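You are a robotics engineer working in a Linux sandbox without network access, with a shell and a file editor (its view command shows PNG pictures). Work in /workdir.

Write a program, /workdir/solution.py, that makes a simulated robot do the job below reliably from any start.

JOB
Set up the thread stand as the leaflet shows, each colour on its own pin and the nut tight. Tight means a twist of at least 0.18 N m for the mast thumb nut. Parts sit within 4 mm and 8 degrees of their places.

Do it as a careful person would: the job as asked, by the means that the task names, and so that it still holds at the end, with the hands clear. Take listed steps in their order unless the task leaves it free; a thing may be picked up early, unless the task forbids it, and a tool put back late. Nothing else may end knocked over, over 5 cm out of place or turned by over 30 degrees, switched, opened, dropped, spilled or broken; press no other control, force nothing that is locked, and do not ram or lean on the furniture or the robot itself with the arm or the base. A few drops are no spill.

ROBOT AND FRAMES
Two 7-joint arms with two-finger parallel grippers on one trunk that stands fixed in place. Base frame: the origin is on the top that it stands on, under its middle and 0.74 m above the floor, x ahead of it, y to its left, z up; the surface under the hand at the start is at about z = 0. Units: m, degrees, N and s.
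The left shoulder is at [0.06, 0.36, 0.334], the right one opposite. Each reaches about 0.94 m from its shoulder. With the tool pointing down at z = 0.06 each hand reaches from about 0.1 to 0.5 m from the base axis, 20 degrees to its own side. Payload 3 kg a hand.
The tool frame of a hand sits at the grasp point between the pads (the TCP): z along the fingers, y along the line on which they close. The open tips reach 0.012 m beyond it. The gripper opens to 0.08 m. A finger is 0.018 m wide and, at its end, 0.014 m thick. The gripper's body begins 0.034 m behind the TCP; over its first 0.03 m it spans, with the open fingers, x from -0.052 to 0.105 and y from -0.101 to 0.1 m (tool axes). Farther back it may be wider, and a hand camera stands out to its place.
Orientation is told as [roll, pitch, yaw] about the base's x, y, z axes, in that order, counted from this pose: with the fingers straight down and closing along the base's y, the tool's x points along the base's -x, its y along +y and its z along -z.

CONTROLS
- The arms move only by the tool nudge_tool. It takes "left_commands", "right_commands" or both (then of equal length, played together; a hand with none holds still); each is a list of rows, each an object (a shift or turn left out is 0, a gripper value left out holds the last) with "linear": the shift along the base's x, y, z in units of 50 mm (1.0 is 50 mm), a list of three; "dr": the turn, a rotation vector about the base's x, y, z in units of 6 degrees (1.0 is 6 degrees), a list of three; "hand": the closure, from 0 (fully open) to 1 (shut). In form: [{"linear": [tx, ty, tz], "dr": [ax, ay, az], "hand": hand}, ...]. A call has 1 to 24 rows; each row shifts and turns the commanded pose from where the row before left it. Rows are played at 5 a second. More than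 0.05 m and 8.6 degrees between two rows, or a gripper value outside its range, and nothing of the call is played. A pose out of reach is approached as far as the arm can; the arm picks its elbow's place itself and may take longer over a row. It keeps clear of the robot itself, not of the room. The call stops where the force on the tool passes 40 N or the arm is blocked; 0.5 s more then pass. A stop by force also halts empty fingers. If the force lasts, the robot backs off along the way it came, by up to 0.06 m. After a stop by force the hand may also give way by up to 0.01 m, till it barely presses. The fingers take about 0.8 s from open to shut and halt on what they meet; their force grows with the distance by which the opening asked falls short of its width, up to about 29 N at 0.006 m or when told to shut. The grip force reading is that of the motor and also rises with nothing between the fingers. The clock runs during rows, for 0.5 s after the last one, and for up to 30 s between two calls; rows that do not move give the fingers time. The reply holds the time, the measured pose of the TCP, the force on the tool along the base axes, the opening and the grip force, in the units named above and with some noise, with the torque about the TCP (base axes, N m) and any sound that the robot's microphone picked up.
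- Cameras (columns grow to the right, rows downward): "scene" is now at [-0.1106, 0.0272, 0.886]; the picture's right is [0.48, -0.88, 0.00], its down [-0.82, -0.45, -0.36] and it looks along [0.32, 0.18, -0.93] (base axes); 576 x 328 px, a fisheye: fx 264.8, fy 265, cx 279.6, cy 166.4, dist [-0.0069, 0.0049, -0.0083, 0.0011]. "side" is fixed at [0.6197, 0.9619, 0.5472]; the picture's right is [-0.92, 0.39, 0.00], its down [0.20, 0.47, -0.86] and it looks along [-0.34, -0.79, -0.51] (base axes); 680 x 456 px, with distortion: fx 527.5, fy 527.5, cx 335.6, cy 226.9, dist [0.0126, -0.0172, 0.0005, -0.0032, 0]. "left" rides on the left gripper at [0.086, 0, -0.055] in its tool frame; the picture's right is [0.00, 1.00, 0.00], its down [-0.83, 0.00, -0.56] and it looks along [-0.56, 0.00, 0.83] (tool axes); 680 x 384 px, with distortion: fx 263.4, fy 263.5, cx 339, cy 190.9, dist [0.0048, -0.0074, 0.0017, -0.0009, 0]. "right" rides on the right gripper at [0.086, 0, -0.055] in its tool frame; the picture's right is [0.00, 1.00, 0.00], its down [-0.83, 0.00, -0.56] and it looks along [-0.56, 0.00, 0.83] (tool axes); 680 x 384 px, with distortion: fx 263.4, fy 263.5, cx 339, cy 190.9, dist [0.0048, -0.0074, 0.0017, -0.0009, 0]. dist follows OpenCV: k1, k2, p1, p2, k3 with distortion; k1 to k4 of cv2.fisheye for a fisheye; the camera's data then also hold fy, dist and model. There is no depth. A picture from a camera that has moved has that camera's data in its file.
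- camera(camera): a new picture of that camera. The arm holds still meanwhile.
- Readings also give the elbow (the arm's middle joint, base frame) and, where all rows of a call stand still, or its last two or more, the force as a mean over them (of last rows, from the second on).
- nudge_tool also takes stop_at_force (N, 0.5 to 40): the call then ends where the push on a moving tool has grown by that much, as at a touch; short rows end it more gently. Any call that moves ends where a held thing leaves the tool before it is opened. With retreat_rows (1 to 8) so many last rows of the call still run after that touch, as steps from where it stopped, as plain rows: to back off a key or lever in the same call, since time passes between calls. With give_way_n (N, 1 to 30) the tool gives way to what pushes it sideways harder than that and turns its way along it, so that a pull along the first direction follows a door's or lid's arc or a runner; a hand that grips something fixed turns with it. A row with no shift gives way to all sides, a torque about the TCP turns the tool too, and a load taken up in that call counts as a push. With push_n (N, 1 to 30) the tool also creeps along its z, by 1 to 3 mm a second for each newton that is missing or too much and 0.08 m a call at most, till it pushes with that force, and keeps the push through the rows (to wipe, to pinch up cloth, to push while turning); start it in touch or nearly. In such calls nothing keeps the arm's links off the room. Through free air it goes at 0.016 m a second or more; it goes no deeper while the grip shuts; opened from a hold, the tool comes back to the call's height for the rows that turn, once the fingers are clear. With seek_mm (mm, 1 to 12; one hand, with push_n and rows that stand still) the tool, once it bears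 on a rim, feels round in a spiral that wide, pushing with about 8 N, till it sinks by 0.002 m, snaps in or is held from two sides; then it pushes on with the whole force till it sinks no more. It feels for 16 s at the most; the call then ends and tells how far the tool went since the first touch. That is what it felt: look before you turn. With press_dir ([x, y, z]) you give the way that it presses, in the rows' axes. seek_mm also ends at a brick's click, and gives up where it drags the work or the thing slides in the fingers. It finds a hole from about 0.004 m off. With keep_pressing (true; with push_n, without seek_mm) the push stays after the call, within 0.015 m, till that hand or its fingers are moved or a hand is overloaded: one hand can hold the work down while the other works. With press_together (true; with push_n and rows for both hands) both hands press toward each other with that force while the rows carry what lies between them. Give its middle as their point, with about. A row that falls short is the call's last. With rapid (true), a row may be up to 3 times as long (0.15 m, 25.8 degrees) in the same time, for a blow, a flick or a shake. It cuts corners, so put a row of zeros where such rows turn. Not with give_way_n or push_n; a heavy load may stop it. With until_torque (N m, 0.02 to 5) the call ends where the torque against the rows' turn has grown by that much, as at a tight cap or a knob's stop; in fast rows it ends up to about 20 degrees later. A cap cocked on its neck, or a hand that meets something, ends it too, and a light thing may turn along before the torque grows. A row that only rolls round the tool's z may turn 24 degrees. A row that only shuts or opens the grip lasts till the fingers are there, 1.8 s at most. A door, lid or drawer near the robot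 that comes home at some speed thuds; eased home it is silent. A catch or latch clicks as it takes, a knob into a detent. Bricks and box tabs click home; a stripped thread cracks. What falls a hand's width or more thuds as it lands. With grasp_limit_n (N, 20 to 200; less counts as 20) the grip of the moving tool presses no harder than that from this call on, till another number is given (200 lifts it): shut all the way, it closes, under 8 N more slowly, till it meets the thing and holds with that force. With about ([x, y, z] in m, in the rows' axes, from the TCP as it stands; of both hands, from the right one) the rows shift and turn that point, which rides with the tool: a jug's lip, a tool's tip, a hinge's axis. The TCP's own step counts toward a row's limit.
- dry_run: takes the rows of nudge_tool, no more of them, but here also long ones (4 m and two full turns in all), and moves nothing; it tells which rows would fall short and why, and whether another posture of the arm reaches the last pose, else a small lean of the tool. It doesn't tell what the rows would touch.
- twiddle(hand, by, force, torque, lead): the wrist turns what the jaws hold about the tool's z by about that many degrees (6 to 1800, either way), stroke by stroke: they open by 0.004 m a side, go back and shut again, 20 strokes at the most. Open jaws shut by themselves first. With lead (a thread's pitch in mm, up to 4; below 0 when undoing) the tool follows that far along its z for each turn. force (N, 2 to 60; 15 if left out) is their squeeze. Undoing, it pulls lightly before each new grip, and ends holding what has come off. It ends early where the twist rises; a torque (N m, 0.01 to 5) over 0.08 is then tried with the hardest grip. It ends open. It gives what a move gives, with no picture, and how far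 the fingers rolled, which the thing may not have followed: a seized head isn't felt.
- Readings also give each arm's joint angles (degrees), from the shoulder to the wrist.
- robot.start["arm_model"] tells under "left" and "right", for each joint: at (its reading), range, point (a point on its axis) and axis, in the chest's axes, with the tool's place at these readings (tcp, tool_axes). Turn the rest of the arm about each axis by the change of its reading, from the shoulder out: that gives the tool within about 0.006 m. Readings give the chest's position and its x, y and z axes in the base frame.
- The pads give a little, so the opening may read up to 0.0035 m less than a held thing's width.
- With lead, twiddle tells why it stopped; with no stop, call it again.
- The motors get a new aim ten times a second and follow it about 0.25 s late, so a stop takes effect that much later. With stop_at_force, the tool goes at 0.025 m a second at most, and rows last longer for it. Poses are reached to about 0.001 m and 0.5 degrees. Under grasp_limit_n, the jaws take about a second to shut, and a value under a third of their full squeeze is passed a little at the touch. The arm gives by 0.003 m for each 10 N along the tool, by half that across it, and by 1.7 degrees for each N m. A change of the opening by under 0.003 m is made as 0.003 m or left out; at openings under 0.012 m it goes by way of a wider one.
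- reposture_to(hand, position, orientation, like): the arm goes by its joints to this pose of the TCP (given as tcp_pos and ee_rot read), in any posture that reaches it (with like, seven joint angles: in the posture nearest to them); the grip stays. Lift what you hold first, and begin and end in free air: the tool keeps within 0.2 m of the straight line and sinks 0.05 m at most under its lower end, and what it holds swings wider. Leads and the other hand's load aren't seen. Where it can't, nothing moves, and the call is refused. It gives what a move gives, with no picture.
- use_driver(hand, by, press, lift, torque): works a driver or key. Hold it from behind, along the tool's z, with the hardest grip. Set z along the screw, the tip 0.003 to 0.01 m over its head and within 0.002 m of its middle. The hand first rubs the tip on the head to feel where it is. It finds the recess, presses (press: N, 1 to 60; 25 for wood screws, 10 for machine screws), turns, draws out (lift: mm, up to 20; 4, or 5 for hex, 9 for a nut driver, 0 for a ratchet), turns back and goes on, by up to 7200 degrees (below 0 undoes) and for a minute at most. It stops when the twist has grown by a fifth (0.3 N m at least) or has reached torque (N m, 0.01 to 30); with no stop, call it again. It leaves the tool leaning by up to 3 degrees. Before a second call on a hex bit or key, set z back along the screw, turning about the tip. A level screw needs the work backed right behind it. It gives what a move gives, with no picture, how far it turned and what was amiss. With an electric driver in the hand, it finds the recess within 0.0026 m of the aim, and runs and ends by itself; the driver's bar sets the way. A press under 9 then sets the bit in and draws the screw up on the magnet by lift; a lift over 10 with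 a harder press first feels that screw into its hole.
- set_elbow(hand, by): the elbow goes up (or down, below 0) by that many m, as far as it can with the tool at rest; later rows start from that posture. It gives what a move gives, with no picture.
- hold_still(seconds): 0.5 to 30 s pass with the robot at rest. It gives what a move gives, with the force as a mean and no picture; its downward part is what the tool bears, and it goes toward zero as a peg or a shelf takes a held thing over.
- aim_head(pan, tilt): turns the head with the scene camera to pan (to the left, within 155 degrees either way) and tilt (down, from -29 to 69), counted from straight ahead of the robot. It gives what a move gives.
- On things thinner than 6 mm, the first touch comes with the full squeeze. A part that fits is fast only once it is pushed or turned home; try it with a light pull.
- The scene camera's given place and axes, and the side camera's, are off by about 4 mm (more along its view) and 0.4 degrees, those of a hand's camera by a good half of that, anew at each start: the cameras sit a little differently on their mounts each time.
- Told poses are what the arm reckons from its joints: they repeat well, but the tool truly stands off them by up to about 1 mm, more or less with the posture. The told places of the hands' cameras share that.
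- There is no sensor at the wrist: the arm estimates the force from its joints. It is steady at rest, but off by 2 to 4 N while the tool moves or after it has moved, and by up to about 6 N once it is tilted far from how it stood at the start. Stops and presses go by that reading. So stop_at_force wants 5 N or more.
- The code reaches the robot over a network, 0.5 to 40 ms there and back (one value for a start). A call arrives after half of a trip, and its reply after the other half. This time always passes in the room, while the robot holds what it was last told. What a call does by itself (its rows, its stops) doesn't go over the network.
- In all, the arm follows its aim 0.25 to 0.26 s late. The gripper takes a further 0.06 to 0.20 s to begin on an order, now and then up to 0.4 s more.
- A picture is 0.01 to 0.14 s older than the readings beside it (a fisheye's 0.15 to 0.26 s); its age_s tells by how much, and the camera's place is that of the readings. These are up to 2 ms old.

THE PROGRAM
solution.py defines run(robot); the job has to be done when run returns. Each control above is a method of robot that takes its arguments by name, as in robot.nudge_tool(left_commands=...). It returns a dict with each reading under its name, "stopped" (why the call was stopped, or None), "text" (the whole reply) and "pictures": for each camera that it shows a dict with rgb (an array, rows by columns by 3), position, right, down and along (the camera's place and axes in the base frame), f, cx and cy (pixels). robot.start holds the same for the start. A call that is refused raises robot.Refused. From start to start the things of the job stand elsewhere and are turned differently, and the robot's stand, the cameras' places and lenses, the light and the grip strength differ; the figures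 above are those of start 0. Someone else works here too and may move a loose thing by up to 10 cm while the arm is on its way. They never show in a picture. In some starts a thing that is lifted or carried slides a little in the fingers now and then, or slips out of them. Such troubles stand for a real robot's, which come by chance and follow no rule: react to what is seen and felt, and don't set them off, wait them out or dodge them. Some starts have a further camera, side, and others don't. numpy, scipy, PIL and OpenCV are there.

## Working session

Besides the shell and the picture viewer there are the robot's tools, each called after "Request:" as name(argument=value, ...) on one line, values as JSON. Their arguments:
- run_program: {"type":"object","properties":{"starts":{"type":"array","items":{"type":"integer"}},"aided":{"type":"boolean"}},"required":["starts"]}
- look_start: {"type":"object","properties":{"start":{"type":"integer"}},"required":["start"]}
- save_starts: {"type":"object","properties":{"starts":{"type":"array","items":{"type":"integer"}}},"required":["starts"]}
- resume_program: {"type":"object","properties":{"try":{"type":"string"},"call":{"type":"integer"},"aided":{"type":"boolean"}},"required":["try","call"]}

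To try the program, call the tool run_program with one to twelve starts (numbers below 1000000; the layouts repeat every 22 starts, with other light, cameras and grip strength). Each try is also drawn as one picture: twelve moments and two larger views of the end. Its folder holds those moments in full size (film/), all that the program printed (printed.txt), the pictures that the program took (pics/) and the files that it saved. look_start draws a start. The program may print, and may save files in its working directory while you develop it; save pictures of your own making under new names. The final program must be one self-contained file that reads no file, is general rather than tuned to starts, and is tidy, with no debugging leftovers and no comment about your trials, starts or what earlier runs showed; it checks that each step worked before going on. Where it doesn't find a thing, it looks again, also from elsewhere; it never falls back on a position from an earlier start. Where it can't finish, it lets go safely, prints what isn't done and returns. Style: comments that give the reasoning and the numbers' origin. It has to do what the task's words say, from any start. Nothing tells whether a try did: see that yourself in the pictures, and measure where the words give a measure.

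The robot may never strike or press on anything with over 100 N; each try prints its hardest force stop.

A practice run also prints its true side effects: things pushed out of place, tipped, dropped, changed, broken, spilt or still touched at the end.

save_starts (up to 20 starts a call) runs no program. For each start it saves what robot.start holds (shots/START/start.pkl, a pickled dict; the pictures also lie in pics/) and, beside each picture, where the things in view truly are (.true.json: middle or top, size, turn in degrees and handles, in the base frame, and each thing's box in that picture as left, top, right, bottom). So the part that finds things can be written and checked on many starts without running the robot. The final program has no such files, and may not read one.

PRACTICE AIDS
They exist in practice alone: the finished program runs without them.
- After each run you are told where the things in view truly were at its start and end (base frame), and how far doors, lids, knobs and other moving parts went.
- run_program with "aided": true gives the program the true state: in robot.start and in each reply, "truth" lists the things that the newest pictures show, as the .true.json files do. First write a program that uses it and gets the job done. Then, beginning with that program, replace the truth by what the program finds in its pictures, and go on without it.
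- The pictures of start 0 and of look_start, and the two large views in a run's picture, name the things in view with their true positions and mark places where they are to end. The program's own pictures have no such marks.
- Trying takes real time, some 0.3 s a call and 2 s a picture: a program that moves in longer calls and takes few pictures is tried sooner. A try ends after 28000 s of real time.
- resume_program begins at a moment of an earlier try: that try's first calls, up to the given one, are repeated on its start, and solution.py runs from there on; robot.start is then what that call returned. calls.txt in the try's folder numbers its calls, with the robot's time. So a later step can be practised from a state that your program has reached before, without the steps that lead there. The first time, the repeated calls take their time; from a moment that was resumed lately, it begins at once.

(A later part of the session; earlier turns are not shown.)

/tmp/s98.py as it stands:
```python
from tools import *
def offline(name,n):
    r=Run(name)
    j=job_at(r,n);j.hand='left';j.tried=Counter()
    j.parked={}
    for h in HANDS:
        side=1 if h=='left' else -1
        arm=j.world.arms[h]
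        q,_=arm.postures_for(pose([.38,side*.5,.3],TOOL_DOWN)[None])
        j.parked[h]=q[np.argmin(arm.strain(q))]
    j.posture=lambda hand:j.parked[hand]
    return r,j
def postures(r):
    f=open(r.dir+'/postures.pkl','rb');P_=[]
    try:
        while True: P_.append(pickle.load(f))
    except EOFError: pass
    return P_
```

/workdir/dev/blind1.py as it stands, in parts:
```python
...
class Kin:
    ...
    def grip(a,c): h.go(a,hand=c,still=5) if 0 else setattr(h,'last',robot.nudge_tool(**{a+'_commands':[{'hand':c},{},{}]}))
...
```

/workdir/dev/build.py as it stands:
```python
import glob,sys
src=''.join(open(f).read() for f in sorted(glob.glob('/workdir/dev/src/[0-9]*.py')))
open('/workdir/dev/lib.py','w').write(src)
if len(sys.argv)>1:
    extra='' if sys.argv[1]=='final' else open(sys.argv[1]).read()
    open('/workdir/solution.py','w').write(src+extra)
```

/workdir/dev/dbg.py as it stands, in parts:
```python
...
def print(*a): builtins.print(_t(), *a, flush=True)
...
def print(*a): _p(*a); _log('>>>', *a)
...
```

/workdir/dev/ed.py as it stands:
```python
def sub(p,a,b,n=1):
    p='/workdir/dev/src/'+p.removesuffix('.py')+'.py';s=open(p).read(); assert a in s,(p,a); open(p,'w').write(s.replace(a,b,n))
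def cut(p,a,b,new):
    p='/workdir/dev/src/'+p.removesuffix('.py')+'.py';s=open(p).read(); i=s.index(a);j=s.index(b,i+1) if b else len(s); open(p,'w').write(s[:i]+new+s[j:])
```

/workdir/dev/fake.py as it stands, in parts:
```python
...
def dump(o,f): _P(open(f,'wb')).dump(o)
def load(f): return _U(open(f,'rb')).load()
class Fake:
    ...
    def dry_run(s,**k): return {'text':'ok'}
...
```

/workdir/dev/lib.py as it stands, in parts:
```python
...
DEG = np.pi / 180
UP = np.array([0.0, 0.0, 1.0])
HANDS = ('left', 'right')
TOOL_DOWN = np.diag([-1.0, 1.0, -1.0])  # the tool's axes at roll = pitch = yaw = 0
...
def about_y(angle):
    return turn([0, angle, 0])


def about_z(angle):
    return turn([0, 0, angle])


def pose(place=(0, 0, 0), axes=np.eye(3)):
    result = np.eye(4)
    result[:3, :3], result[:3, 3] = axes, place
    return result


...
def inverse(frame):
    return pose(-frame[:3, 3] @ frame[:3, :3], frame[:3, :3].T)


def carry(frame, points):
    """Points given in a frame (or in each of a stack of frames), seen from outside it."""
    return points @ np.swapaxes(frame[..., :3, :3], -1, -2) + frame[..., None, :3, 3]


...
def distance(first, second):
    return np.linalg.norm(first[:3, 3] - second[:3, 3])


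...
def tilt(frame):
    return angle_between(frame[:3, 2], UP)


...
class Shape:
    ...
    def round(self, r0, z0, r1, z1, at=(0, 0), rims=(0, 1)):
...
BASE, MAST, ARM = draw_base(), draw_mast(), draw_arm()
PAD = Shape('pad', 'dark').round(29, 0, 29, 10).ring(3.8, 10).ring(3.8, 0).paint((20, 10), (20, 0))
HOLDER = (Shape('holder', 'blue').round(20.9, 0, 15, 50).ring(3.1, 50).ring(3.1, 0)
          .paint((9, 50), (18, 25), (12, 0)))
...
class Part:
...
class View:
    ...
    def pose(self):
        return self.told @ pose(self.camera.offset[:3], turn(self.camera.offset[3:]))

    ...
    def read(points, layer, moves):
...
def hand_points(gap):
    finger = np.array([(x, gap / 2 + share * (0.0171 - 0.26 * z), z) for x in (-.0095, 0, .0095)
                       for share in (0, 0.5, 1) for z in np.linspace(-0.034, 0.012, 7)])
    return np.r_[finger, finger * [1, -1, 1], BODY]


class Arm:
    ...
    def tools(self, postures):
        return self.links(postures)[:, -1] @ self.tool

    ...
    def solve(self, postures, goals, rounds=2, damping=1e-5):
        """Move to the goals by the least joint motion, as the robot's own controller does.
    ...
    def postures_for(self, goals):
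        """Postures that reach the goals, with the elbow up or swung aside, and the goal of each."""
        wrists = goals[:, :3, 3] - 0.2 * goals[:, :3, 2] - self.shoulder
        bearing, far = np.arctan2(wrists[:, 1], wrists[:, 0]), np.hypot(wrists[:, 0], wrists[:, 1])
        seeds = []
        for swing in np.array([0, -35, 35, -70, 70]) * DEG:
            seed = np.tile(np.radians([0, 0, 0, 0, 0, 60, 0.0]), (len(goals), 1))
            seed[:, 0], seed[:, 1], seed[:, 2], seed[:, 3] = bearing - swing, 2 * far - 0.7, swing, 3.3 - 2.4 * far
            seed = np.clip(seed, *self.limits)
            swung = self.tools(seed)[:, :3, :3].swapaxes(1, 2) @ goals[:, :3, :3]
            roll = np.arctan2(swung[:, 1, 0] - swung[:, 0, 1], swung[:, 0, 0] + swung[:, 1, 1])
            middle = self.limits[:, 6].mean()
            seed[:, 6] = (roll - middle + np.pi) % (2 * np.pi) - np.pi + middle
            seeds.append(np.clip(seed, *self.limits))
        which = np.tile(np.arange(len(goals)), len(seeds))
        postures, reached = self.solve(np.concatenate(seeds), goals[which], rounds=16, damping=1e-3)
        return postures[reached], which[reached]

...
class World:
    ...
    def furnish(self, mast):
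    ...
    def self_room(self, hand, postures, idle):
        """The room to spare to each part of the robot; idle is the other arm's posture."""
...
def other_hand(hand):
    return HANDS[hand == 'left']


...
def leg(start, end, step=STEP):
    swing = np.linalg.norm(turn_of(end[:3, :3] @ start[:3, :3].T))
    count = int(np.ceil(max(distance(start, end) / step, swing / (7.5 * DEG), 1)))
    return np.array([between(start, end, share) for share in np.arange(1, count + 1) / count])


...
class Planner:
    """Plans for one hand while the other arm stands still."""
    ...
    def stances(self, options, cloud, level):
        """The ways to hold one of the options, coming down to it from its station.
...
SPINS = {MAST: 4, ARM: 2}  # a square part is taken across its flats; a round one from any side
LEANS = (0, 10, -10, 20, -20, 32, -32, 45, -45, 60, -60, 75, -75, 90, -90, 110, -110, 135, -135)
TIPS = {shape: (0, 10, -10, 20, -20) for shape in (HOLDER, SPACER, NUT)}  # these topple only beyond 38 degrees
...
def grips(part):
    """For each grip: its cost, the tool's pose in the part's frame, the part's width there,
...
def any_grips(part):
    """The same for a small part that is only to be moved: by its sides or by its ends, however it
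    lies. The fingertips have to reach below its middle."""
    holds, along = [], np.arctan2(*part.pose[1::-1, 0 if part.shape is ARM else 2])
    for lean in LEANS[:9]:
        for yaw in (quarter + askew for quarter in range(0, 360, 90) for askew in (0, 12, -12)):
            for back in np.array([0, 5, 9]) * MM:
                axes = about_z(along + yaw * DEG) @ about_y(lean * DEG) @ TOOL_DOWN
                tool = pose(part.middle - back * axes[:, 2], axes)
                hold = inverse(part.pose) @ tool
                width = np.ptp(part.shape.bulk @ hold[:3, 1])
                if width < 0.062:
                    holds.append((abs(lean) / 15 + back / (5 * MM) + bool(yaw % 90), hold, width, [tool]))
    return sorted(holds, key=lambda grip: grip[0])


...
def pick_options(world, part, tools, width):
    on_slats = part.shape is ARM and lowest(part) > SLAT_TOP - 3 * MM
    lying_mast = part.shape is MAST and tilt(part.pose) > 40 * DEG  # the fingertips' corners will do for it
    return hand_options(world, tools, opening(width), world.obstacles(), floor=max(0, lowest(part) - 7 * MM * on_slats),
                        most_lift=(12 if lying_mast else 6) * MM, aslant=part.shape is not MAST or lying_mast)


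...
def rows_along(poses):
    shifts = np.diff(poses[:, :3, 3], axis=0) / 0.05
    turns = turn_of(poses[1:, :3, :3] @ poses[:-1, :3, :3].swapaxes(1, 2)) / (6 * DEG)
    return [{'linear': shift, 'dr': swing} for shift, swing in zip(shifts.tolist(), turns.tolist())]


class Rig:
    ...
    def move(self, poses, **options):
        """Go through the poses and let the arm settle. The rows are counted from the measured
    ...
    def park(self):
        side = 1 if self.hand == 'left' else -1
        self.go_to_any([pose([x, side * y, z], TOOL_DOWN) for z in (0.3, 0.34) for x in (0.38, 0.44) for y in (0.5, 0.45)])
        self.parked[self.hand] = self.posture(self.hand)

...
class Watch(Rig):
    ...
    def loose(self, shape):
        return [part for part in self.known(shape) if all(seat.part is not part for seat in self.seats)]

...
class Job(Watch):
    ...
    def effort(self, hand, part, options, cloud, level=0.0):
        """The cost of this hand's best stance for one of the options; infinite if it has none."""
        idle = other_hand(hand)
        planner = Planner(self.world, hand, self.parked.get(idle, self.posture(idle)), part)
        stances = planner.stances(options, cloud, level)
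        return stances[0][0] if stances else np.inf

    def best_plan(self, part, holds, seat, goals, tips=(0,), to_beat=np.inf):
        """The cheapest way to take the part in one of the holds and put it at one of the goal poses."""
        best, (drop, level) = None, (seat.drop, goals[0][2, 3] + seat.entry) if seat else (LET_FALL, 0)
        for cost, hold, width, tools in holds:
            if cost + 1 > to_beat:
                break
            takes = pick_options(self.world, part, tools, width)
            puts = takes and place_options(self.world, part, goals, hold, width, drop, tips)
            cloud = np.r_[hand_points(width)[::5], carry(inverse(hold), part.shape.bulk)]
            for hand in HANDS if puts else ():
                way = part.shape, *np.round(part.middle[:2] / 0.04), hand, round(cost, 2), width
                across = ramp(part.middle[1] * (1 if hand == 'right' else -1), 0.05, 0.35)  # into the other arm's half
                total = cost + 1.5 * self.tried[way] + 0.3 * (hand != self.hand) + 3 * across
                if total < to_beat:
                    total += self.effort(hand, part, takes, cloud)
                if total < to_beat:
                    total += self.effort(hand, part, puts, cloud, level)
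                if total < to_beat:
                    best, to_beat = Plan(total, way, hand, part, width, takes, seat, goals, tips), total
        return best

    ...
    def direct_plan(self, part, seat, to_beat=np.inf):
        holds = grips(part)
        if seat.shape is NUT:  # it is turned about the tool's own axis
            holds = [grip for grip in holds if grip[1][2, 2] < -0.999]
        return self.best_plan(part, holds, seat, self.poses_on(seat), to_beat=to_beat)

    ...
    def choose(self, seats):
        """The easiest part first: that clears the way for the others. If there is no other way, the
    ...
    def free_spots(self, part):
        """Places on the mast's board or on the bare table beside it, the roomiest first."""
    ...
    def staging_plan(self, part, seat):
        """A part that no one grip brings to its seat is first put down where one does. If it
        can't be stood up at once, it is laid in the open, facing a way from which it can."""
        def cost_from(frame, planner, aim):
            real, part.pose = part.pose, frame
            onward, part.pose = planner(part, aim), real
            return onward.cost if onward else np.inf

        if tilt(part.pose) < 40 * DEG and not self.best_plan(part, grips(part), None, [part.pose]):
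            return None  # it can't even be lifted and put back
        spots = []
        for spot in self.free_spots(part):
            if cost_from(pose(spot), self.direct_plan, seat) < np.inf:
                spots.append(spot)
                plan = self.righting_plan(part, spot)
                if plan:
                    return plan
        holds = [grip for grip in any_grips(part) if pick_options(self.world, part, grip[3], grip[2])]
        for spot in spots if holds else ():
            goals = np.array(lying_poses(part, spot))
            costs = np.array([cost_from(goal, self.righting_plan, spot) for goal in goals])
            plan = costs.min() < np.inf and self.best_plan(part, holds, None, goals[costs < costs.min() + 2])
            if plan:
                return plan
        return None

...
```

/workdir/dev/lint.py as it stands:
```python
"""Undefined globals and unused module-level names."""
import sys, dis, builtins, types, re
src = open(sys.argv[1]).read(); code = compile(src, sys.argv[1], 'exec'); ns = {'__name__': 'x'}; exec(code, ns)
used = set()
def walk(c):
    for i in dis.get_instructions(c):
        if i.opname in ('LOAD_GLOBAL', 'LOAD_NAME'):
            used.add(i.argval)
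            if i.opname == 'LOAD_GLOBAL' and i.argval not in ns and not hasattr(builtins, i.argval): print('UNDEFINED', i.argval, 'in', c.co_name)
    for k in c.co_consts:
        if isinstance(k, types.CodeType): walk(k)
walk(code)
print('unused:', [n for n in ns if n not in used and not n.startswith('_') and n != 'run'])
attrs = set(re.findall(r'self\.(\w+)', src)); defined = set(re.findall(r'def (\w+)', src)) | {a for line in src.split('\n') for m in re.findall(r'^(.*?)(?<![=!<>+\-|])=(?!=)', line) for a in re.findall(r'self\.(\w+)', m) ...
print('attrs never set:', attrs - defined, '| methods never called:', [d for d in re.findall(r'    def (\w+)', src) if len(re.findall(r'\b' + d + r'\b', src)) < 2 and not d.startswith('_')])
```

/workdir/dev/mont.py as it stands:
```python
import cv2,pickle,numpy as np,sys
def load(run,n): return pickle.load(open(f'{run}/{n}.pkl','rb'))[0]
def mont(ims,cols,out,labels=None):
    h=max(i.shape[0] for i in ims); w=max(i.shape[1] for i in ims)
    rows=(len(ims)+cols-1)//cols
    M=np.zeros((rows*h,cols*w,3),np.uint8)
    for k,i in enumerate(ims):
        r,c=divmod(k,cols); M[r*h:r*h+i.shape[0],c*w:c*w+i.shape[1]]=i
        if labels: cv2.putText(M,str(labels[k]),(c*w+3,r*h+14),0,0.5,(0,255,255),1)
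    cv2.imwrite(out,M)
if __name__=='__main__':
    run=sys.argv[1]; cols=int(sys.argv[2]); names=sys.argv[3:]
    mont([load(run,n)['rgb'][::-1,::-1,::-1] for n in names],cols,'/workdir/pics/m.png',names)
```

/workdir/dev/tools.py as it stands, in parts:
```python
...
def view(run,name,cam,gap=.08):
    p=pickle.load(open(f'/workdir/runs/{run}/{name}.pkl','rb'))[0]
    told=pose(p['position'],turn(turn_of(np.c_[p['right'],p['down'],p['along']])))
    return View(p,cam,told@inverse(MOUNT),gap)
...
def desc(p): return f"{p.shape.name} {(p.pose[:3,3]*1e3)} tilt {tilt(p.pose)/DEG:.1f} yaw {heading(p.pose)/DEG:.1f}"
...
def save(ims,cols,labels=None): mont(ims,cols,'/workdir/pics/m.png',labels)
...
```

View /workdir/pics/m.png

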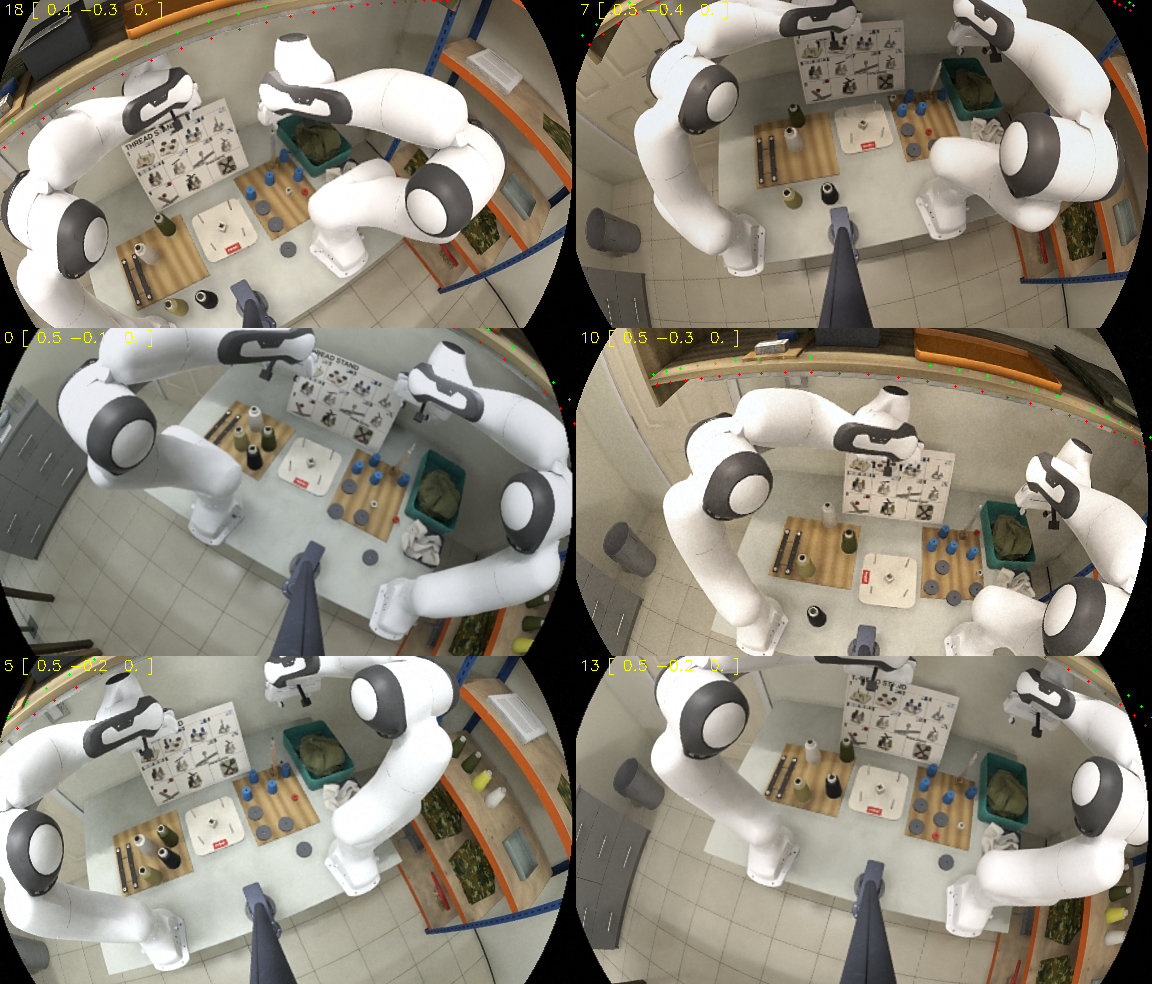

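```bash
cd /workdir/dev; export OMP_NUM_THREADS=1; cat > /tmp/x.py <<'EOF'

import pickle
def run(robot):
    j=Job(robot)
    j.world.furnish(Part(MAST,pose([.4325,-.3455,.008])))
    j.world.parts=[Part(MAST,pose([.4325,-.3455,.008]))]
    j.hand='right'; j.park(); j.hand='left'; j.park()
    pad=Part(PAD,pose([.1846,-.3844,.008]))
    out=[]
    for hand in HANDS:
        j.hand=hand
        for lean in (0,20,-20,32,-32,45):
            for yaw in range(-180,180,20):
                tool=pad.pose@pose(axes=about_z(yaw*DEG))@pose(UP*.016,about_y(lean*DEG)@TOOL_DOWN)
                rows=rows_along(np.array([j.tool,tool]))
                try: t=robot.dry_run(**{f'{hand}_commands':rows})['text']
                except robot.Refused as e: t='REFUSED '+str(e)
                out.append((hand,lean,yaw,t))
    pickle.dump(out,open('dry.pkl','wb'))
    j.hand='left'
    for y,pitch in ((.45,-60),(.45,-110),(.25,-110),(.1,-110)):
        T=pose([.42,y,.42],about_y(pitch*DEG)@TOOL_DOWN)
        print(j.move(leg(j.tool,T)))
        p=robot.camera(camera='left')['pictures']['left']
        pickle.dump(p,open(f'up_{y}_{pitch}.pkl','wb'))
EOF
python3 build.py /tmp/x.py
```

```text
(no output)
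```

Request:
run_program(starts=[18])

```text
start 18: the program crashed; ended at 3 s after 2 calls; force stops 0; side effects: none; picture: runs/033_start18/film.png
truly, at the start (base frame, m): thread stand base middle [0.29, -0.046, 0.045], turned -92.0 degrees; cone pad middle [0.108, -0.205, 0.005], turned 56.0 degrees; cone holder middle [0.358, -0.2, 0.033], turned 5.0 degrees; overlock cone middle [0.391, 0.139, 0.067], turned 166.0 degrees; cone pad middle [0.209, -0.217, 0.013], turned -70.0 degrees; cone holder middle [0.377, -0.294, 0.033], turned -30.0 degrees; overlock cone middle [0.108, 0.222, 0.059], turned 152.0 degrees; cone pad middle [0.185, -0.384, 0.013], turned -144.0 degrees; cone holder middle [0.332, -0.398, 0.033], turned 33.0 degrees; overlock cone middle [0.087, 0.118, 0.059], turned -94.0 degrees; cone pad middle [0.29, -0.212, 0.013], turned -90.0 degrees; cone holder middle [0.44, -0.4, 0.033], turned 126.0 degrees; overlock cone middle [0.322, 0.245, 0.067], turned 172.0 degrees; square mast middle [0.433, -0.345, 0.118], turned -90.0 degrees; thread guide arm middle [0.27, 0.31, 0.018], turned 0.0 degrees; thread guide arm middle [0.27, 0.36, 0.018], turned 0.0 degrees
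truly, at the end (base frame, m): thread stand base middle [0.29, -0.046, 0.045], turned -92.0 degrees; cone pad middle [0.108, -0.205, 0.005], turned 56.0 degrees; cone holder middle [0.358, -0.2, 0.033], turned 5.0 degrees; overlock cone middle [0.391, 0.139, 0.067], turned 166.0 degrees; cone pad middle [0.209, -0.217, 0.013], turned -70.0 degrees; cone holder middle [0.377, -0.294, 0.033], turned -30.0 degrees; overlock cone middle [0.108, 0.222, 0.059], turned 152.0 degrees; cone pad middle [0.185, -0.384, 0.013], turned -144.0 degrees; cone holder middle [0.332, -0.398, 0.033], turned 33.0 degrees; overlock cone middle [0.087, 0.118, 0.059], turned -94.0 degrees; cone pad middle [0.29, -0.212, 0.013], turned -90.0 degrees; cone holder middle [0.44, -0.4, 0.033], turned 126.0 degrees; overlock cone middle [0.322, 0.245, 0.067], turned 172.0 degrees; square mast middle [0.433, -0.345, 0.118], turned -90.0 degrees; thread guide arm middle [0.27, 0.31, 0.018], turned 0.0 degrees; thread guide arm middle [0.27, 0.36, 0.018], turned 0.0 degrees
Traceback (most recent call last):
  File "solution.py", line 2090, in run
    j.hand='right'; j.park(); j.hand='left'; j.park()
                                             ~~~~~~^^
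  File "solution.py", line 1417, in park
    self.go_to_any([pose([x, side * y, z], TOOL_DOWN) for z in (0.3, 0.34) for x in (0.38, 0.44) for y in (0.5, 0.45)])
    ~~~~~~~~~~~~~~^^^^^^^^^^^^^^^^^^^^^^^^^^^^^^^^^^^^^^^^^^^^^^^^^^^^^^^^^^^^^^^^^^^^^^^^^^^^^^^^^^^^^^^^^^^^^^^^^^^^^
  File "solution.py", line 1413, in go_to_any
    self.approach([Option(0.4 * rank, tools[index], UP) for rank, index in enumerate(free)])
    ~~~~~~~~~~~~~^^^^^^^^^^^^^^^^^^^^^^^^^^^^^^^^^^^^^^^^^^^^^^^^^^^^^^^^^^^^^^^^^^^^^^^^^^^
  File "solution.py", line 1387, in approach
    return self.try_approach(options, level, extra_cost)
           ~~~~~~~~~~~~~~~~~^^^^^^^^^^^^^^^^^^^^^^^^^^^^
  File "solution.py", line 1403, in try_approach
    self.cross(route)
    ~~~~~~~~~~^^^^^^^
  File "solution.py", line 1376, in cross
    raise Mishap(f'the {self.hand} arm was stopped: {stopped}')
<run_path>.Mishap: the left arm was stopped: stopped (left hand): the arm was blocked; the commanded pose is now the measured one
```

```bash
cd /workdir/dev; export OMP_NUM_THREADS=1; cat ../runs/033_start18/calls.txt | cut -c1-400; python3 - <<'EOF'
import pickle
s=pickle.load(open('/workdir/shots/18/start.pkl','rb'))
for k in s:
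    if k.startswith('left') or k.startswith('right'): print(k,s[k])
EOF
cat > /tmp/x.py <<'EOF'

import pickle
def run(robot):
    j=Job(robot)
    j.hand='right'; j.park(); j.hand='left'
    print(j.move(leg(j.tool,pose([.36,.4,.27],TOOL_DOWN))))
    pad=Part(PAD,pose([.1846,-.3844,.008]))
    out=[]
    for hand in HANDS:
        j.hand=hand
        for lean in (0,20,-20,32,-32,45):
            for yaw in range(-180,180,20):
                tool=pad.pose@pose(axes=about_z(yaw*DEG))@pose(UP*.016,about_y(lean*DEG)@TOOL_DOWN)
                rows=rows_along(np.array([j.tool,tool]))
                try: t=robot.dry_run(**{f'{hand}_commands':rows})['text']
                except robot.Refused as e: t='REFUSED '+str(e)
                out.append((hand,lean,yaw,t))
    pickle.dump(out,open('dry.pkl','wb'))
    j.hand='left'
    for x,y,pitch in ((.45,.4,-40),(.5,.4,-100),(.5,.2,-100),(.5,.0,-100)):
        T=pose([x,y,.36],about_y(pitch*DEG)@TOOL_DOWN)
        try: print(j.move(leg(j.tool,T)))
        except Mishap as e: print(e)
        p=robot.camera(camera='left')['pictures']['left']
        pickle.dump(p,open(f'up_{y}_{pitch}.pkl','wb'))
EOF
python3 build.py /tmp/x.py
```

```text
1 1.4 s reposture_to
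2 2.8 s reposture_to
left_tcp_pos [0.5569, -0.056, 0.3236]
left_ee_rot [0.0, 0.0, 0.0]
left_ft_force [0.0, 0.0, 0.0]
left_wrist_torque [0.0, 0.0, 0.0]
left_finger_gap 0.0799
left_grasp_force 0.1
left_joint angles [65.2, 20.0, -29.1, 95.8, 10.4, 66.8, 33.4]
left_elbow [0.1701, 0.2171, 0.606]
right_tcp_pos [0.3684, -0.3702, 0.3184]
right_ee_rot [-0.1, 0.2, 0.1]
right_ft_force [0.0, 0.0, 0.0]
right_wrist_torque [0.0, 0.0, 0.0]
right_finger_gap 0.0799
right_grasp_force 0.0
right_joint angles [-0.6, -44.1, -1.1, 159.8, -1.0, 64.4, -1.1]
right_elbow [-0.0998, -0.36, 0.6181]
```

Request:
run_program(starts=[18])

```text
start 18: the program ran to its end; ended at 19 s after 226 calls; force stops 0; side effects: none; picture: runs/034_start18/film.png
truly, at the start (base frame, m): thread stand base middle [0.29, -0.046, 0.045], turned -92.0 degrees; cone pad middle [0.108, -0.205, 0.005], turned 56.0 degrees; cone holder middle [0.358, -0.2, 0.033], turned 5.0 degrees; overlock cone middle [0.391, 0.139, 0.067], turned 166.0 degrees; cone pad middle [0.209, -0.217, 0.013], turned -70.0 degrees; cone holder middle [0.377, -0.294, 0.033], turned -30.0 degrees; overlock cone middle [0.108, 0.222, 0.059], turned 152.0 degrees; cone pad middle [0.185, -0.384, 0.013], turned -144.0 degrees; cone holder middle [0.332, -0.398, 0.033], turned 33.0 degrees; overlock cone middle [0.087, 0.118, 0.059], turned -94.0 degrees; cone pad middle [0.29, -0.212, 0.013], turned -90.0 degrees; cone holder middle [0.44, -0.4, 0.033], turned 126.0 degrees; overlock cone middle [0.322, 0.245, 0.067], turned 172.0 degrees; square mast middle [0.433, -0.345, 0.118], turned -90.0 degrees; thread guide arm middle [0.27, 0.31, 0.018], turned 0.0 degrees; thread guide arm middle [0.27, 0.36, 0.018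], turned 0.0 degrees
truly, at the end (base frame, m): thread stand base middle [0.29, -0.046, 0.045], turned -92.0 degrees; cone pad middle [0.108, -0.205, 0.005], turned 56.0 degrees; cone holder middle [0.358, -0.2, 0.033], turned 5.0 degrees; overlock cone middle [0.391, 0.139, 0.067], turned 166.0 degrees; cone pad middle [0.209, -0.217, 0.013], turned -70.0 degrees; cone holder middle [0.377, -0.294, 0.033], turned -30.0 degrees; overlock cone middle [0.108, 0.222, 0.059], turned 152.0 degrees; cone pad middle [0.185, -0.384, 0.013], turned -144.0 degrees; cone holder middle [0.332, -0.398, 0.033], turned 33.0 degrees; overlock cone middle [0.087, 0.118, 0.059], turned -94.0 degrees; cone pad middle [0.29, -0.212, 0.013], turned -90.0 degrees; cone holder middle [0.44, -0.4, 0.033], turned 126.0 degrees; overlock cone middle [0.322, 0.245, 0.067], turned 172.0 degrees; square mast middle [0.433, -0.345, 0.118], turned -90.0 degrees; thread guide arm middle [0.27, 0.31, 0.018], turned 0.0 degrees; thread guide arm middle [0.27, 0.36, 0.018], turned 0.0 degrees
None
None
the left arm fell short
the left arm fell short
the left arm fell short
```

```bash
cd /workdir/dev; export OMP_NUM_THREADS=1; cat > /tmp/a.py <<'EOF'
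from tools import *
d='/workdir/runs/034_start18/'
out=pickle.load(open(d+'dry.pkl','rb'))
kinds={}
for h,l,y,t in out:
    k=re.sub(r'-?[0-9]+\.?[0-9]*','#',t);kinds.setdefault(k,[]).append((h[0],l,y,t))
for k,v in kinds.items(): print(len(v),v[0][3][:700],'\n   ',[x[:3] for x in v][:40] if len(v)<60 else '','\n')
ims=[pickle.load(open(f,'rb'))['rgb'][::-1,::-1,::-1].copy() for f in sorted(glob.glob(d+'up_*'))]
save(ims,2,[f.split('/')[-1] for f in sorted(glob.glob(d+'up_*'))])
for f in sorted(glob.glob(d+'up_*')):
    p=pickle.load(open(f,'rb'));print(f,p['position'],p['along'])
EOF
PYTHONPATH=$PYTHONPATH:. python3 /tmp/a.py
```

```text
54 left hand would fall short: row 1 (row 1: the arm would meet the robot's body; short by 0.1 m and 21.0 degrees; no clear posture reaches the last pose from here) 
    [('l', 0, -180), ('l', 0, -160), ('l', 0, -140), ('l', 0, -120), ('l', 0, -20), ('l', 0, 20), ('l', 0, 40), ('l', 0, 60), ('l', 0, 120), ('l', 0, 140), ('l', 0, 160), ('l', 20, -80), ('l', 20, -60), ('l', 20, -40), ('l', 20, -20), ('l', 20, 0), ('l', 20, 20), ('l', 20, 40), ('l', 20, 60), ('l', 20, 140), ('l', 20, 160), ('l', -20, -140), ('l', -20, -120), ('l', -20, -80), ('l', -20, -60), ('l', -20, -40), ('l', -20, 120), ('l', -20, 140), ('l', -20, 160), ('l', 32, -60), ('l', 32, -40), ('l', 32, -20), ('l', 32, 40), ('l', 32, 60), ('l', 32, 80), ('l', 32, 100), ('l', -32, -140), ('l', -32, -120), ('l', -32, -100), ('l', -32, -80)] 

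45 left hand would fall short: row 1 (row 1: the arm would meet the other arm; short by 0.173 m and 21.0 degrees; no clear posture reaches the last pose from here) 
    [('l', 0, -100), ('l', 0, -80), ('l', 0, -60), ('l', 0, -40), ('l', 0, 0), ('l', 0, 80), ('l', 0, 100), ('l', 20, -180), ('l', 20, -160), ('l', 20, -140), ('l', 20, -120), ('l', 20, -100), ('l', 20, 80), ('l', 20, 100), ('l', 20, 120), ('l', -20, -100), ('l', -20, -20), ('l', -20, 0), ('l', -20, 20), ('l', -20, 40), ('l', -20, 60), ('l', -20, 80), ('l', -20, 100), ('l', 32, -180), ('l', 32, -160), ('l', 32, -140), ('l', 32, -120), ('l', 32, -100), ('l', 32, -80), ('l', 32, 20), ('l', 32, 120), ('l', -32, -20), ('l', -32, 0), ('l', -32, 20), ('l', -32, 40), ('l', -32, 60), ('l', -32, 80), ('l', -32, 100), ('l', 45, -180), ('l', 45, -160)] 

4 left hand would fall short: row 1 (row 1: the arm would meet the robot's body; short by 0.05 m and 11.0 degrees; no clear posture reaches the last pose from here; it does with the tool turned by [-20.0, 21.0, 7.0] degrees about the base axes) 
    [('l', -20, -180), ('l', -20, -160), ('l', -32, 160), ('l', 45, 20)] 

1 left hand would fall short: row 1 (row 1: the arm would meet the other arm; short by 0.122 m and 5.0 degrees; no clear posture reaches the last pose from here; it does with the tool turned by [-18.0, 21.0, 11.0] degrees about the base axes) 
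    [('l', 32, 0)] 

1 left hand would fall short: row 1 (row 1: the arm can't take that pose from this posture; short by 0.198 m and 33.0 degrees; no clear posture reaches the last pose from here) 
    [('l', 32, 140)] 

1 left hand would fall short: row 1 (row 1: joint 7 at its end (1 is at the shoulder); short by 0.265 m and 50.0 degrees; no clear posture reaches the last pose from here) 
    [('l', 32, 160)] 

2 every row is in reach 
    [('l', -32, -180), ('l', -32, -160)] 

9 right hand would fall short: row 1 (row 1: joint 2, 4 at its end (1 is at the shoulder); short by 0.2 m and 100.0 degrees; no clear posture reaches the last pose from here; it does with the tool turned by [0.0, 30.0, 0.0] degrees about the base axes) 
    [('r', 0, -180), ('r', 0, 140), ('r', 0, 160), ('r', 20, -40), ('r', 20, -20), ('r', 20, 0), ('r', -20, -180), ('r', -20, 140), ('r', -20, 160)] 

51 right hand would fall short: row 1 (row 1: joint 2, 4 at its end (1 is at the shoulder); short by 0.201 m and 89.0 degrees; no clear posture reaches the last pose from here) 
    [('r', 0, -160), ('r', 0, -140), ('r', 0, -120), ('r', 0, -100), ('r', 0, -80), ('r', 0, -60), ('r', 0, -40), ('r', 0, -20), ('r', 0, 0), ('r', 0, 20), ('r', 0, 40), ('r', 0, 60), ('r', 0, 80), ('r', 0, 100), ('r', 0, 120), ('r', 20, -180), ('r', 20, -160), ('r', 20, -140), ('r', 20, -120), ('r', 20, -100), ('r', 20, -80), ('r', 20, -60), ('r', -20, -120), ('r', -20, -100), ('r', -20, -80), ('r', -20, -60), ('r', -20, -40), ('r', -20, -20), ('r', -20, 0), ('r', -20, 40), ('r', -20, 60), ('r', -20, 80), ('r', -20, 100), ('r', -20, 120), ('r', 32, -160), ('r', 32, -140), ('r', 32, -120), ('r', 32, -100), ('r', 32, -80), ('r', -32, -100)] 

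11 right hand would fall short: row 1 (row 1: the arm would meet the robot's body; short by 0.162 m and 12.0 degrees; no clear posture reaches the last pose from here; it does with the tool turned by [-10.0, 28.0, 0.0] degrees about the base axes) 
    [('r', 20, 20), ('r', -20, -160), ('r', 32, -40), ('r', 32, -20), ('r', 32, 0), ('r', 32, 20), ('r', 45, -60), ('r', 45, -40), ('r', 45, -20), ('r', 45, 0), ('r', 45, 20)] 

27 right hand would fall short: row 1 (row 1: the arm would meet the robot's body; short by 0.187 m and 23.0 degrees; no clear posture reaches the last pose from here) 
    [('r', 20, 40), ('r', 20, 60), ('r', 20, 80), ('r', 20, 100), ('r', 20, 120), ('r', 20, 140), ('r', 20, 160), ('r', -20, -140), ('r', 32, -180), ('r', 32, 40), ('r', 32, 60), ('r', 32, 80), ('r', 32, 100), ('r', 32, 120), ('r', 32, 140), ('r', 32, 160), ('r', -32, -140), ('r', -32, -120), ('r', 45, -180), ('r', 45, -80), ('r', 45, 40), ('r', 45, 60), ('r', 45, 80), ('r', 45, 100), ('r', 45, 120), ('r', 45, 140), ('r', 45, 160)] 

6 right hand would fall short: row 1 (row 1: joint 4 at its end (1 is at the shoulder); short by 0.229 m and 18.0 degrees; no clear posture reaches the last pose from here) 
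    [('r', -20, 20), ('r', 32, -60), ('r', -32, 20), ('r', -32, 80), ('r', 45, -120), ('r', 45, -100)] 

3 right hand would fall short: row 1 (row 1: joint 4, 7 at its end (1 is at the shoulder); short by 0.032 m and 17.0 degrees; another posture of the arm reaches the last pose) 
    [('r', -32, -180), ('r', -32, 140), ('r', -32, 160)] 

1 right hand would fall short: row 1 (row 1: the arm would meet the robot's body; short by 0.201 m and 91.0 degrees; another posture of the arm reaches the last pose) 
    [('r', -32, -160)] 

/workdir/runs/034_start18/up_0.0_-100.pkl [0.4 0.4 0.3] [ 0.9 -0.   0.5]
/workdir/runs/034_start18/up_0.2_-100.pkl [0.4 0.4 0.3] [ 0.9 -0.   0.5]
/workdir/runs/034_start18/up_0.4_-100.pkl [0.4 0.4 0.3] [ 0.9 -0.   0.5]
/workdir/runs/034_start18/up_0.4_-40.pkl [0.3 0.4 0.3] [ 1.   0.  -0.3]
```

View /workdir/pics/m.png

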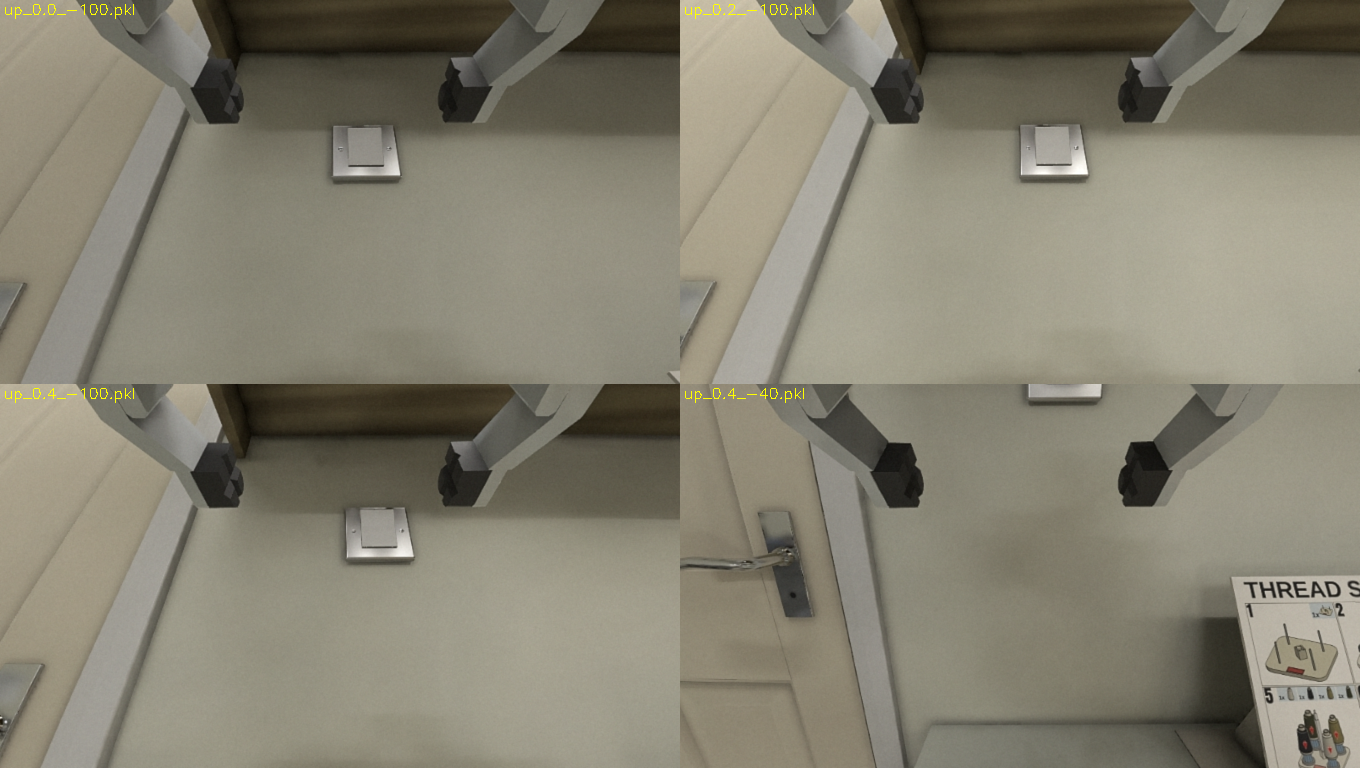

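```bash
cd /workdir/dev; export OMP_NUM_THREADS=1; cat > /tmp/a.py <<'EOF'
exec(open('/tmp/s98.py').read())
r,j=offline('032_start106',43)
out=pickle.load(open('/workdir/runs/034_start18/dry.pkl','rb'))
pad=Part(PAD,pose([.1846,-.3844,.008]));w=j.world
res=[]
for h,l,y,t in out:
    tool=pad.pose@pose(axes=about_z(y*DEG))@pose(UP*.016,about_y(l*DEG)@TOOL_DOWN)
    q,_=w.arms[h].postures_for(tool[None])
    ok='in reach' in t or 'another posture' in t
    if len(q):
        R=w.self_room(h,q,j.parked[other_hand(h)]);k=R.min(axis=0).argmax()
        res.append((h,R[:,k].min(),l,y,ok,(R[:,k]*1e3).round(),np.degrees(q[k]).round()))
    elif ok: print('no posture',h,l,y)
for h in HANDS:
    for x in sorted([x for x in res if x[0]==h],key=lambda x:-x[1])[:16]: print(x[0],*x[2:])
p=j.loose(PAD)[0];seat=[s for s in j.seats if not s.part][0]
for o in [None]+[x for x in w.parts if x is not p and distance(x.pose,p.pose)<.2]:
    if o: w.parts.remove(o)
    pl=j.direct_plan(p,seat) or j.staging_plan(p,seat)
    print(o and desc(o),pl and (pl.hand,pl.cost,pl.seat))
    if o: w.parts.append(o)
EOF
PYTHONPATH=$PYTHONPATH:. python3 /tmp/a.py
```

```text
no posture right -32 -180
no posture right -32 -160
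no posture right -32 140
no posture right -32 160
left -32 -180 True [349.   4.  20.   7.] [-53.  80. -43.  50.  13.  69. 105.]
left 45 0 False [335.  23.  31.  -3.] [-60.  90. -38.  27.  -3.  84. -67.]
left 45 20 False [327.  20.  69.  -7.] [-58.  68. -22.  67. -31.  54. -67.]
left -32 -160 True [340.   2.  52.  -8.] [-52.  69. -35.  70.   0.  47.  94.]
left 32 20 False [329. -14.  52. -16.] [-64.  64. -17.  70. -23.  49. -76.]
left -20 -160 False [348. -21.  57. -10.] [-53.  68. -36.  70.  17.  48.  80.]
left 45 40 False [312.   5. 117. -22.] [-53.  63. -30.  82. -36.  30. -74.]
left 32 40 False [319. -17.  89. -23.] [-61.  60. -20.  82. -24.  31. -90.]
left -32 -140 False [319. -17.  89. -23.] [-61.  60. -20.  82. -24.  31.  90.]
left 32 0 False [338. -12.  20. -24.] [-67.  73. -14.  50. -18.  69. -64.]
left 20 40 False [339. -23.  78. -26.] [ -57.   62.  -27.   79.    8.   35. -116.]
left -20 -140 False [339. -23.  78. -26.] [-57.  62. -27.  79.   8.  35.  64.]
left -20 -180 False [351. -28.  38.  -2.] [-56.  73. -37.  59.  18.  61.  99.]
left 20 20 False [343. -28.  57. -32.] [-58.  65. -28.  71.   8.  47. -95.]
left 45 60 False [302.  -9. 159. -33.] [-49.  64. -38.  90. -38.   7. -84.]
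left -20 160 False [348. -40.  31.  -2.] [-62.  79. -36.  42.  20.  75. 119.]
right 45 0 False [  2. 457. 485.  -2.] [ -7.  14.  -0. 170.  -7.  41.   1.]
right 45 -20 False [  2. 458. 492.  -2.] [-15.  14.   0. 170.   6.  41.  -1.]
right 45 -40 False [  4. 461. 473.  -5.] [ 16.  17. -31. 170.  36.  46. -13.]
right 45 20 False [  1. 471. 507.  -7.] [-38.  17.  31. 170. -37.  46.  14.]
right 45 -60 False [  8. 459. 488. -20.] [ 11.  17. -33. 171.  49.  48. -14.]
right 45 40 False [-22. 467. 503. -22.] [-33.  17.  33. 171. -50.  48.  14.]
None None
holder [ 331.6 -398.1    8. ] tilt 0.1 yaw 0.7 None
nut [ 258.6 -378.8    8. ] tilt 0.0 yaw 0.1 None
spacer [ 295.7 -329.2    8. ] tilt 0.0 yaw -0.0 None
```

```bash
cd /workdir/dev; export OMP_NUM_THREADS=1; cat > /tmp/a.py <<'EOF'
exec(open('/tmp/s98.py').read())
r,j=offline('032_start106',43)
pad=Part(PAD,pose([.1846,-.3844,.008]));w=j.world
arm=w.arms['right'];print(np.degrees(arm.limits))
rng=np.random.default_rng(0)
for l,y in ((-32,180),(-32,160),(-32,140),(-32,-160),(-26,180),(32,0),(45,0),(38,0)):
    tool=pad.pose@pose(axes=about_z(y*DEG))@pose(UP*.016,about_y(l*DEG)@TOOL_DOWN)
    q=rng.uniform(*arm.limits,(600,7));q[:,3]=2.8
    q,_=arm.solve(q,tool,rounds=40,damping=1e-3)
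    T=arm.tools(q);ok=(np.linalg.norm(T[:,:3,3]-tool[:3,3],axis=1)<.002)&(abs(T[:,:3,:3]-tool[:3,:3]).max(axis=(1,2))<.02)
    q=q[ok]
    if not len(q): print(l,y,'none');continue
    R=w.self_room('right',q,j.parked['left']);sp=np.minimum(q-arm.limits[0],arm.limits[1]-q).min(axis=1)/DEG
    for k in np.argsort(-np.minimum(R.min(axis=0),sp*1e-3))[:3]: print(l,y,len(q),np.degrees(q[k]).round(),(R[:,k]*1e3).round(),round(sp[k],1))
EOF
PYTHONPATH=$PYTHONPATH:. python3 /tmp/a.py
```

```text
[[-164.  -99. -164.    6. -164.  -33. -209.]
 [ 164.   99.  164.  174.  164.  179.  119.]]
-32 180 184 [  15.   38.  -24.  149. -159.  -30.  -30.] [ 33. 460. 488.   7.] 3.4
-32 180 184 [-18.  37.  17. 149. 158. -30.  21.] [ 33. 459. 494.   7.] 3.2
-32 180 184 [-20.  37.  19. 149. 155. -30.  24.] [ 33. 460. 495.   7.] 2.8
-32 160 133 [ 145.  -38. -157.  149.  160.  -30.   28.] [ 33. 468. 505.   9.] 3.4
-32 160 133 [-34.  38.  22. 149. 161. -29.  27.] [ 33. 468. 504.   9.] 3.3
-32 160 133 [  -6.   37.  -13.  148. -162.  -29.  -17.] [ 33. 457. 489.   9.] 1.5
-32 140 165 [-67.  46.  47. 153. 137. -33.  64.] [ 32. 500. 536.  -6.] 0.0
-32 140 165 [ 113.  -46. -133.  153.  137.  -33.   64.] [ 32. 500. 536.  -6.] 0.0
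-32 140 165 [-49.  39.  26. 149. 164. -28.  32.] [ 32. 481. 517.  -7.] 0.0
-32 -160 237 [  47.   47.  -48.  154. -135.  -33.  -66.] [ 32. 385. 392.  -8.] 0.0
-32 -160 237 [-133.  -47.  132.  154. -136.  -33.  -66.] [ 32. 386. 392.  -8.] 0.0
-32 -160 237 [  29.   39.  -26.  150. -164.  -27.  -33.] [ 32. 456. 437.  -8.] 0.0
-26 180 71 [ 151.  -35. -149.  156.  140.  -27.   42.] [ 26. 465. 501.   5.] 6.4
-26 180 71 [-22.  33.  23. 154. 150. -25.  31.] [ 26. 461. 496.   5.] 8.3
-26 180 71 [-30.  35.  32. 156. 140. -27.  42.] [ 26. 465. 501.   5.] 6.3
32 0 198 [ -13.   36.   11.  148.  164.  -29. -166.] [-16. 458. 492. -24.] 0.0
32 0 198 [ -13.   36.   11.  148.  164.  -29. -166.] [-16. 458. 492. -24.] 0.0
32 0 198 [ -13.   36.   11.  148.  164.  -29. -166.] [-16. 458. 492. -24.] 0.0
45 0 329 [ 72.  34. -55. 167.  45.  53. -37.] [  2. 353. 299.  -2.] 6.6
45 0 329 [-78. -79. 118. 163.  75.  95. -57.] [  2. 203. 250.  -2.] 11.0
45 0 329 [-109.  -33.  126.  167.   44.   53.  -36.] [  2. 359. 303.  -2.] 6.5
38 0 248 [ 52.  17. -45. 174.  26.  35. -22.] [ -7. 470. 383. -12.] 0.0
38 0 248 [ 53.  17. -45. 174.  26.  36. -22.] [ -7. 469. 383. -12.] 0.0
38 0 248 [ 134.  -13. -150.  174.  -26.   36.   13.] [ -8. 478. 515. -13.] 0.0
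```

```bash
cd /workdir/dev; export OMP_NUM_THREADS=1; python3 - <<'EOF'
from ed import *
sub('9b_job','''        if tilt(part.pose) < 40 * DEG and not self.best_plan(part, grips(part), None, [part.pose]):
            return None  # it can't even be lifted and put back
        spots = []
''','''        holds = [grip for grip in any_grips(part) if pick_options(self.world, part, grip[3], grip[2])]
        if not self.can_take(part, grips(part) + holds):
            return None
        spots = []
''')
sub('9b_job','''        holds = [grip for grip in any_grips(part) if pick_options(self.world, part, grip[3], grip[2])]
        for spot in spots if holds else ():''','''        for spot in spots if holds else ():''')
sub('9b_job','''    def best_plan(self''','''    def can_take(self, part, holds):
        takes = [take for _, _, width, tools in holds for take in pick_options(self.world, part, tools, width)]
        return any(self.effort(hand, part, takes, hand_points(0.08)[::5]) < np.inf for hand in HANDS)

    def best_plan(self''')
sub('5_arm','''        """Postures that reach the goals, with the elbow up or swung aside, and the goal of each."""''',
'''        """Postures that reach the goals, and the goal of each. The elbow is up or swung aside;
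        for fingers that point back at the arm's own foot, the wrist may have to turn over."""''')
sub('5_arm','''        for swing in np.array([0, -35, 35, -70, 70]) * DEG:
            seed = np.tile(np.radians([0, 0, 0, 0, 0, 60, 0.0]), (len(goals), 1))
''','''        for swing, twist, bend in np.radians([(0, 0, 60), (-35, 0, 60), (35, 0, 60), (-70, 0, 60), (70, 0, 60),
                                              (-25, -145, -20), (25, 145, -20)]):
            seed = np.tile([0, 0, 0, 0, twist, bend, 0], (len(goals), 1))
''')
sub('7_grips','20, -20, 32, -32, 45','20, -20, 26, -26, 32, -32, 45')
sub('7_grips','LEANS[:9]','LEANS[:11]')
EOF
python3 build.py; python3 lint.py lib.py; cat > /tmp/a.py <<'EOF'
exec(open('/tmp/s98.py').read())
r,j=offline('032_start106',43);w=j.world
p=j.loose(PAD)[0];seat=[s for s in j.seats if not s.part][0]
def show(pl): return pl and (pl.hand,round(pl.cost,1),pl.seat and pl.seat.name,[(Rotation.from_matrix(x.tool[:3,:3]@TOOL_DOWN).as_euler('xyz',degrees=True).round(),x.slant.round(1)) for x in pl.takes][:1])
for o in [None]+[x for x in w.parts if x is not p and distance(x.pose,p.pose)<.2]:
    if o: w.parts.remove(o)
    t=time.time()
    pl=j.direct_plan(p,seat) or j.staging_plan(p,seat)
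    print(o and desc(o),show(pl),round(time.time()-t,1))
    if o: w.parts.append(o)
r,j=offline('032_start98',116);t=time.time();print(show(j.choose(j.steps[-1])),time.time()-t)
EOF
PYTHONPATH=$PYTHONPATH:. python3 /tmp/a.py
```

```text
unused: ['heading']
attrs never set: set() | methods never called: []
None None 6.7
holder [ 331.6 -398.1    8. ] tilt 0.1 yaw 0.7 None 6.8
nut [ 258.6 -378.8    8. ] tilt 0.0 yaw 0.1 None 6.7
spacer [ 295.7 -329.2    8. ] tilt 0.0 yaw -0.0 None 6.6
('right', np.float64(6.3), None, [(array([   0.,  -32., -100.]), array([0., 0., 1.]))]) 1.841299057006836
```

```bash
cd /workdir/dev; export OMP_NUM_THREADS=1; cat > /tmp/a.py <<'EOF'
exec(open('/tmp/s98.py').read())
r,j=offline('032_start106',43);w=j.world
p=j.loose(PAD)[0];seat=[s for s in j.seats if not s.part][0]
eul=lambda T:Rotation.from_matrix(T[:3,:3]@TOOL_DOWN).as_euler('xyz',degrees=True).round()
print(np.array(j.free_spots(p))*1e3)
for rem in (0,1):
  if rem: w.parts=[x for x in w.parts if not(x.shape is HOLDER and abs(x.pose[0,3]-.33)<.01)]
  for nm,G in (('grips',grips(p)),('any',any_grips(p))):
    for cost,hold,width,tools in G:
        o=pick_options(w,p,tools,width)
        for h in HANDS:
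          for cn,cloud in (('open',hand_points(.08)[::5]),('load',np.r_[hand_points(width)[::5], carry(inverse(hold), p.shape.bulk)])):
            st=Planner(w,h,j.parked[other_hand(h)],p).stances(o,cloud,0)
            if st: print(rem,nm,cn,h,round(cost,1),round(st[0][0],1),eul(o[st[0][1]].tool),o[st[0][1]].slant,o[st[0][1]].tool[:3,3]*1e3,np.degrees(st[0][2]).round())
EOF
PYTHONPATH=$PYTHONPATH:. python3 /tmp/a.py
```

```text
[[ 440.    -6.5    0. ]
 [ 520.  -346.5    0. ]
 [ 440.   -66.5    0. ]
 [ 440.  -126.5    0. ]
 [ 420.  -226.5    8. ]
 [ 220.  -246.5    8. ]]
```

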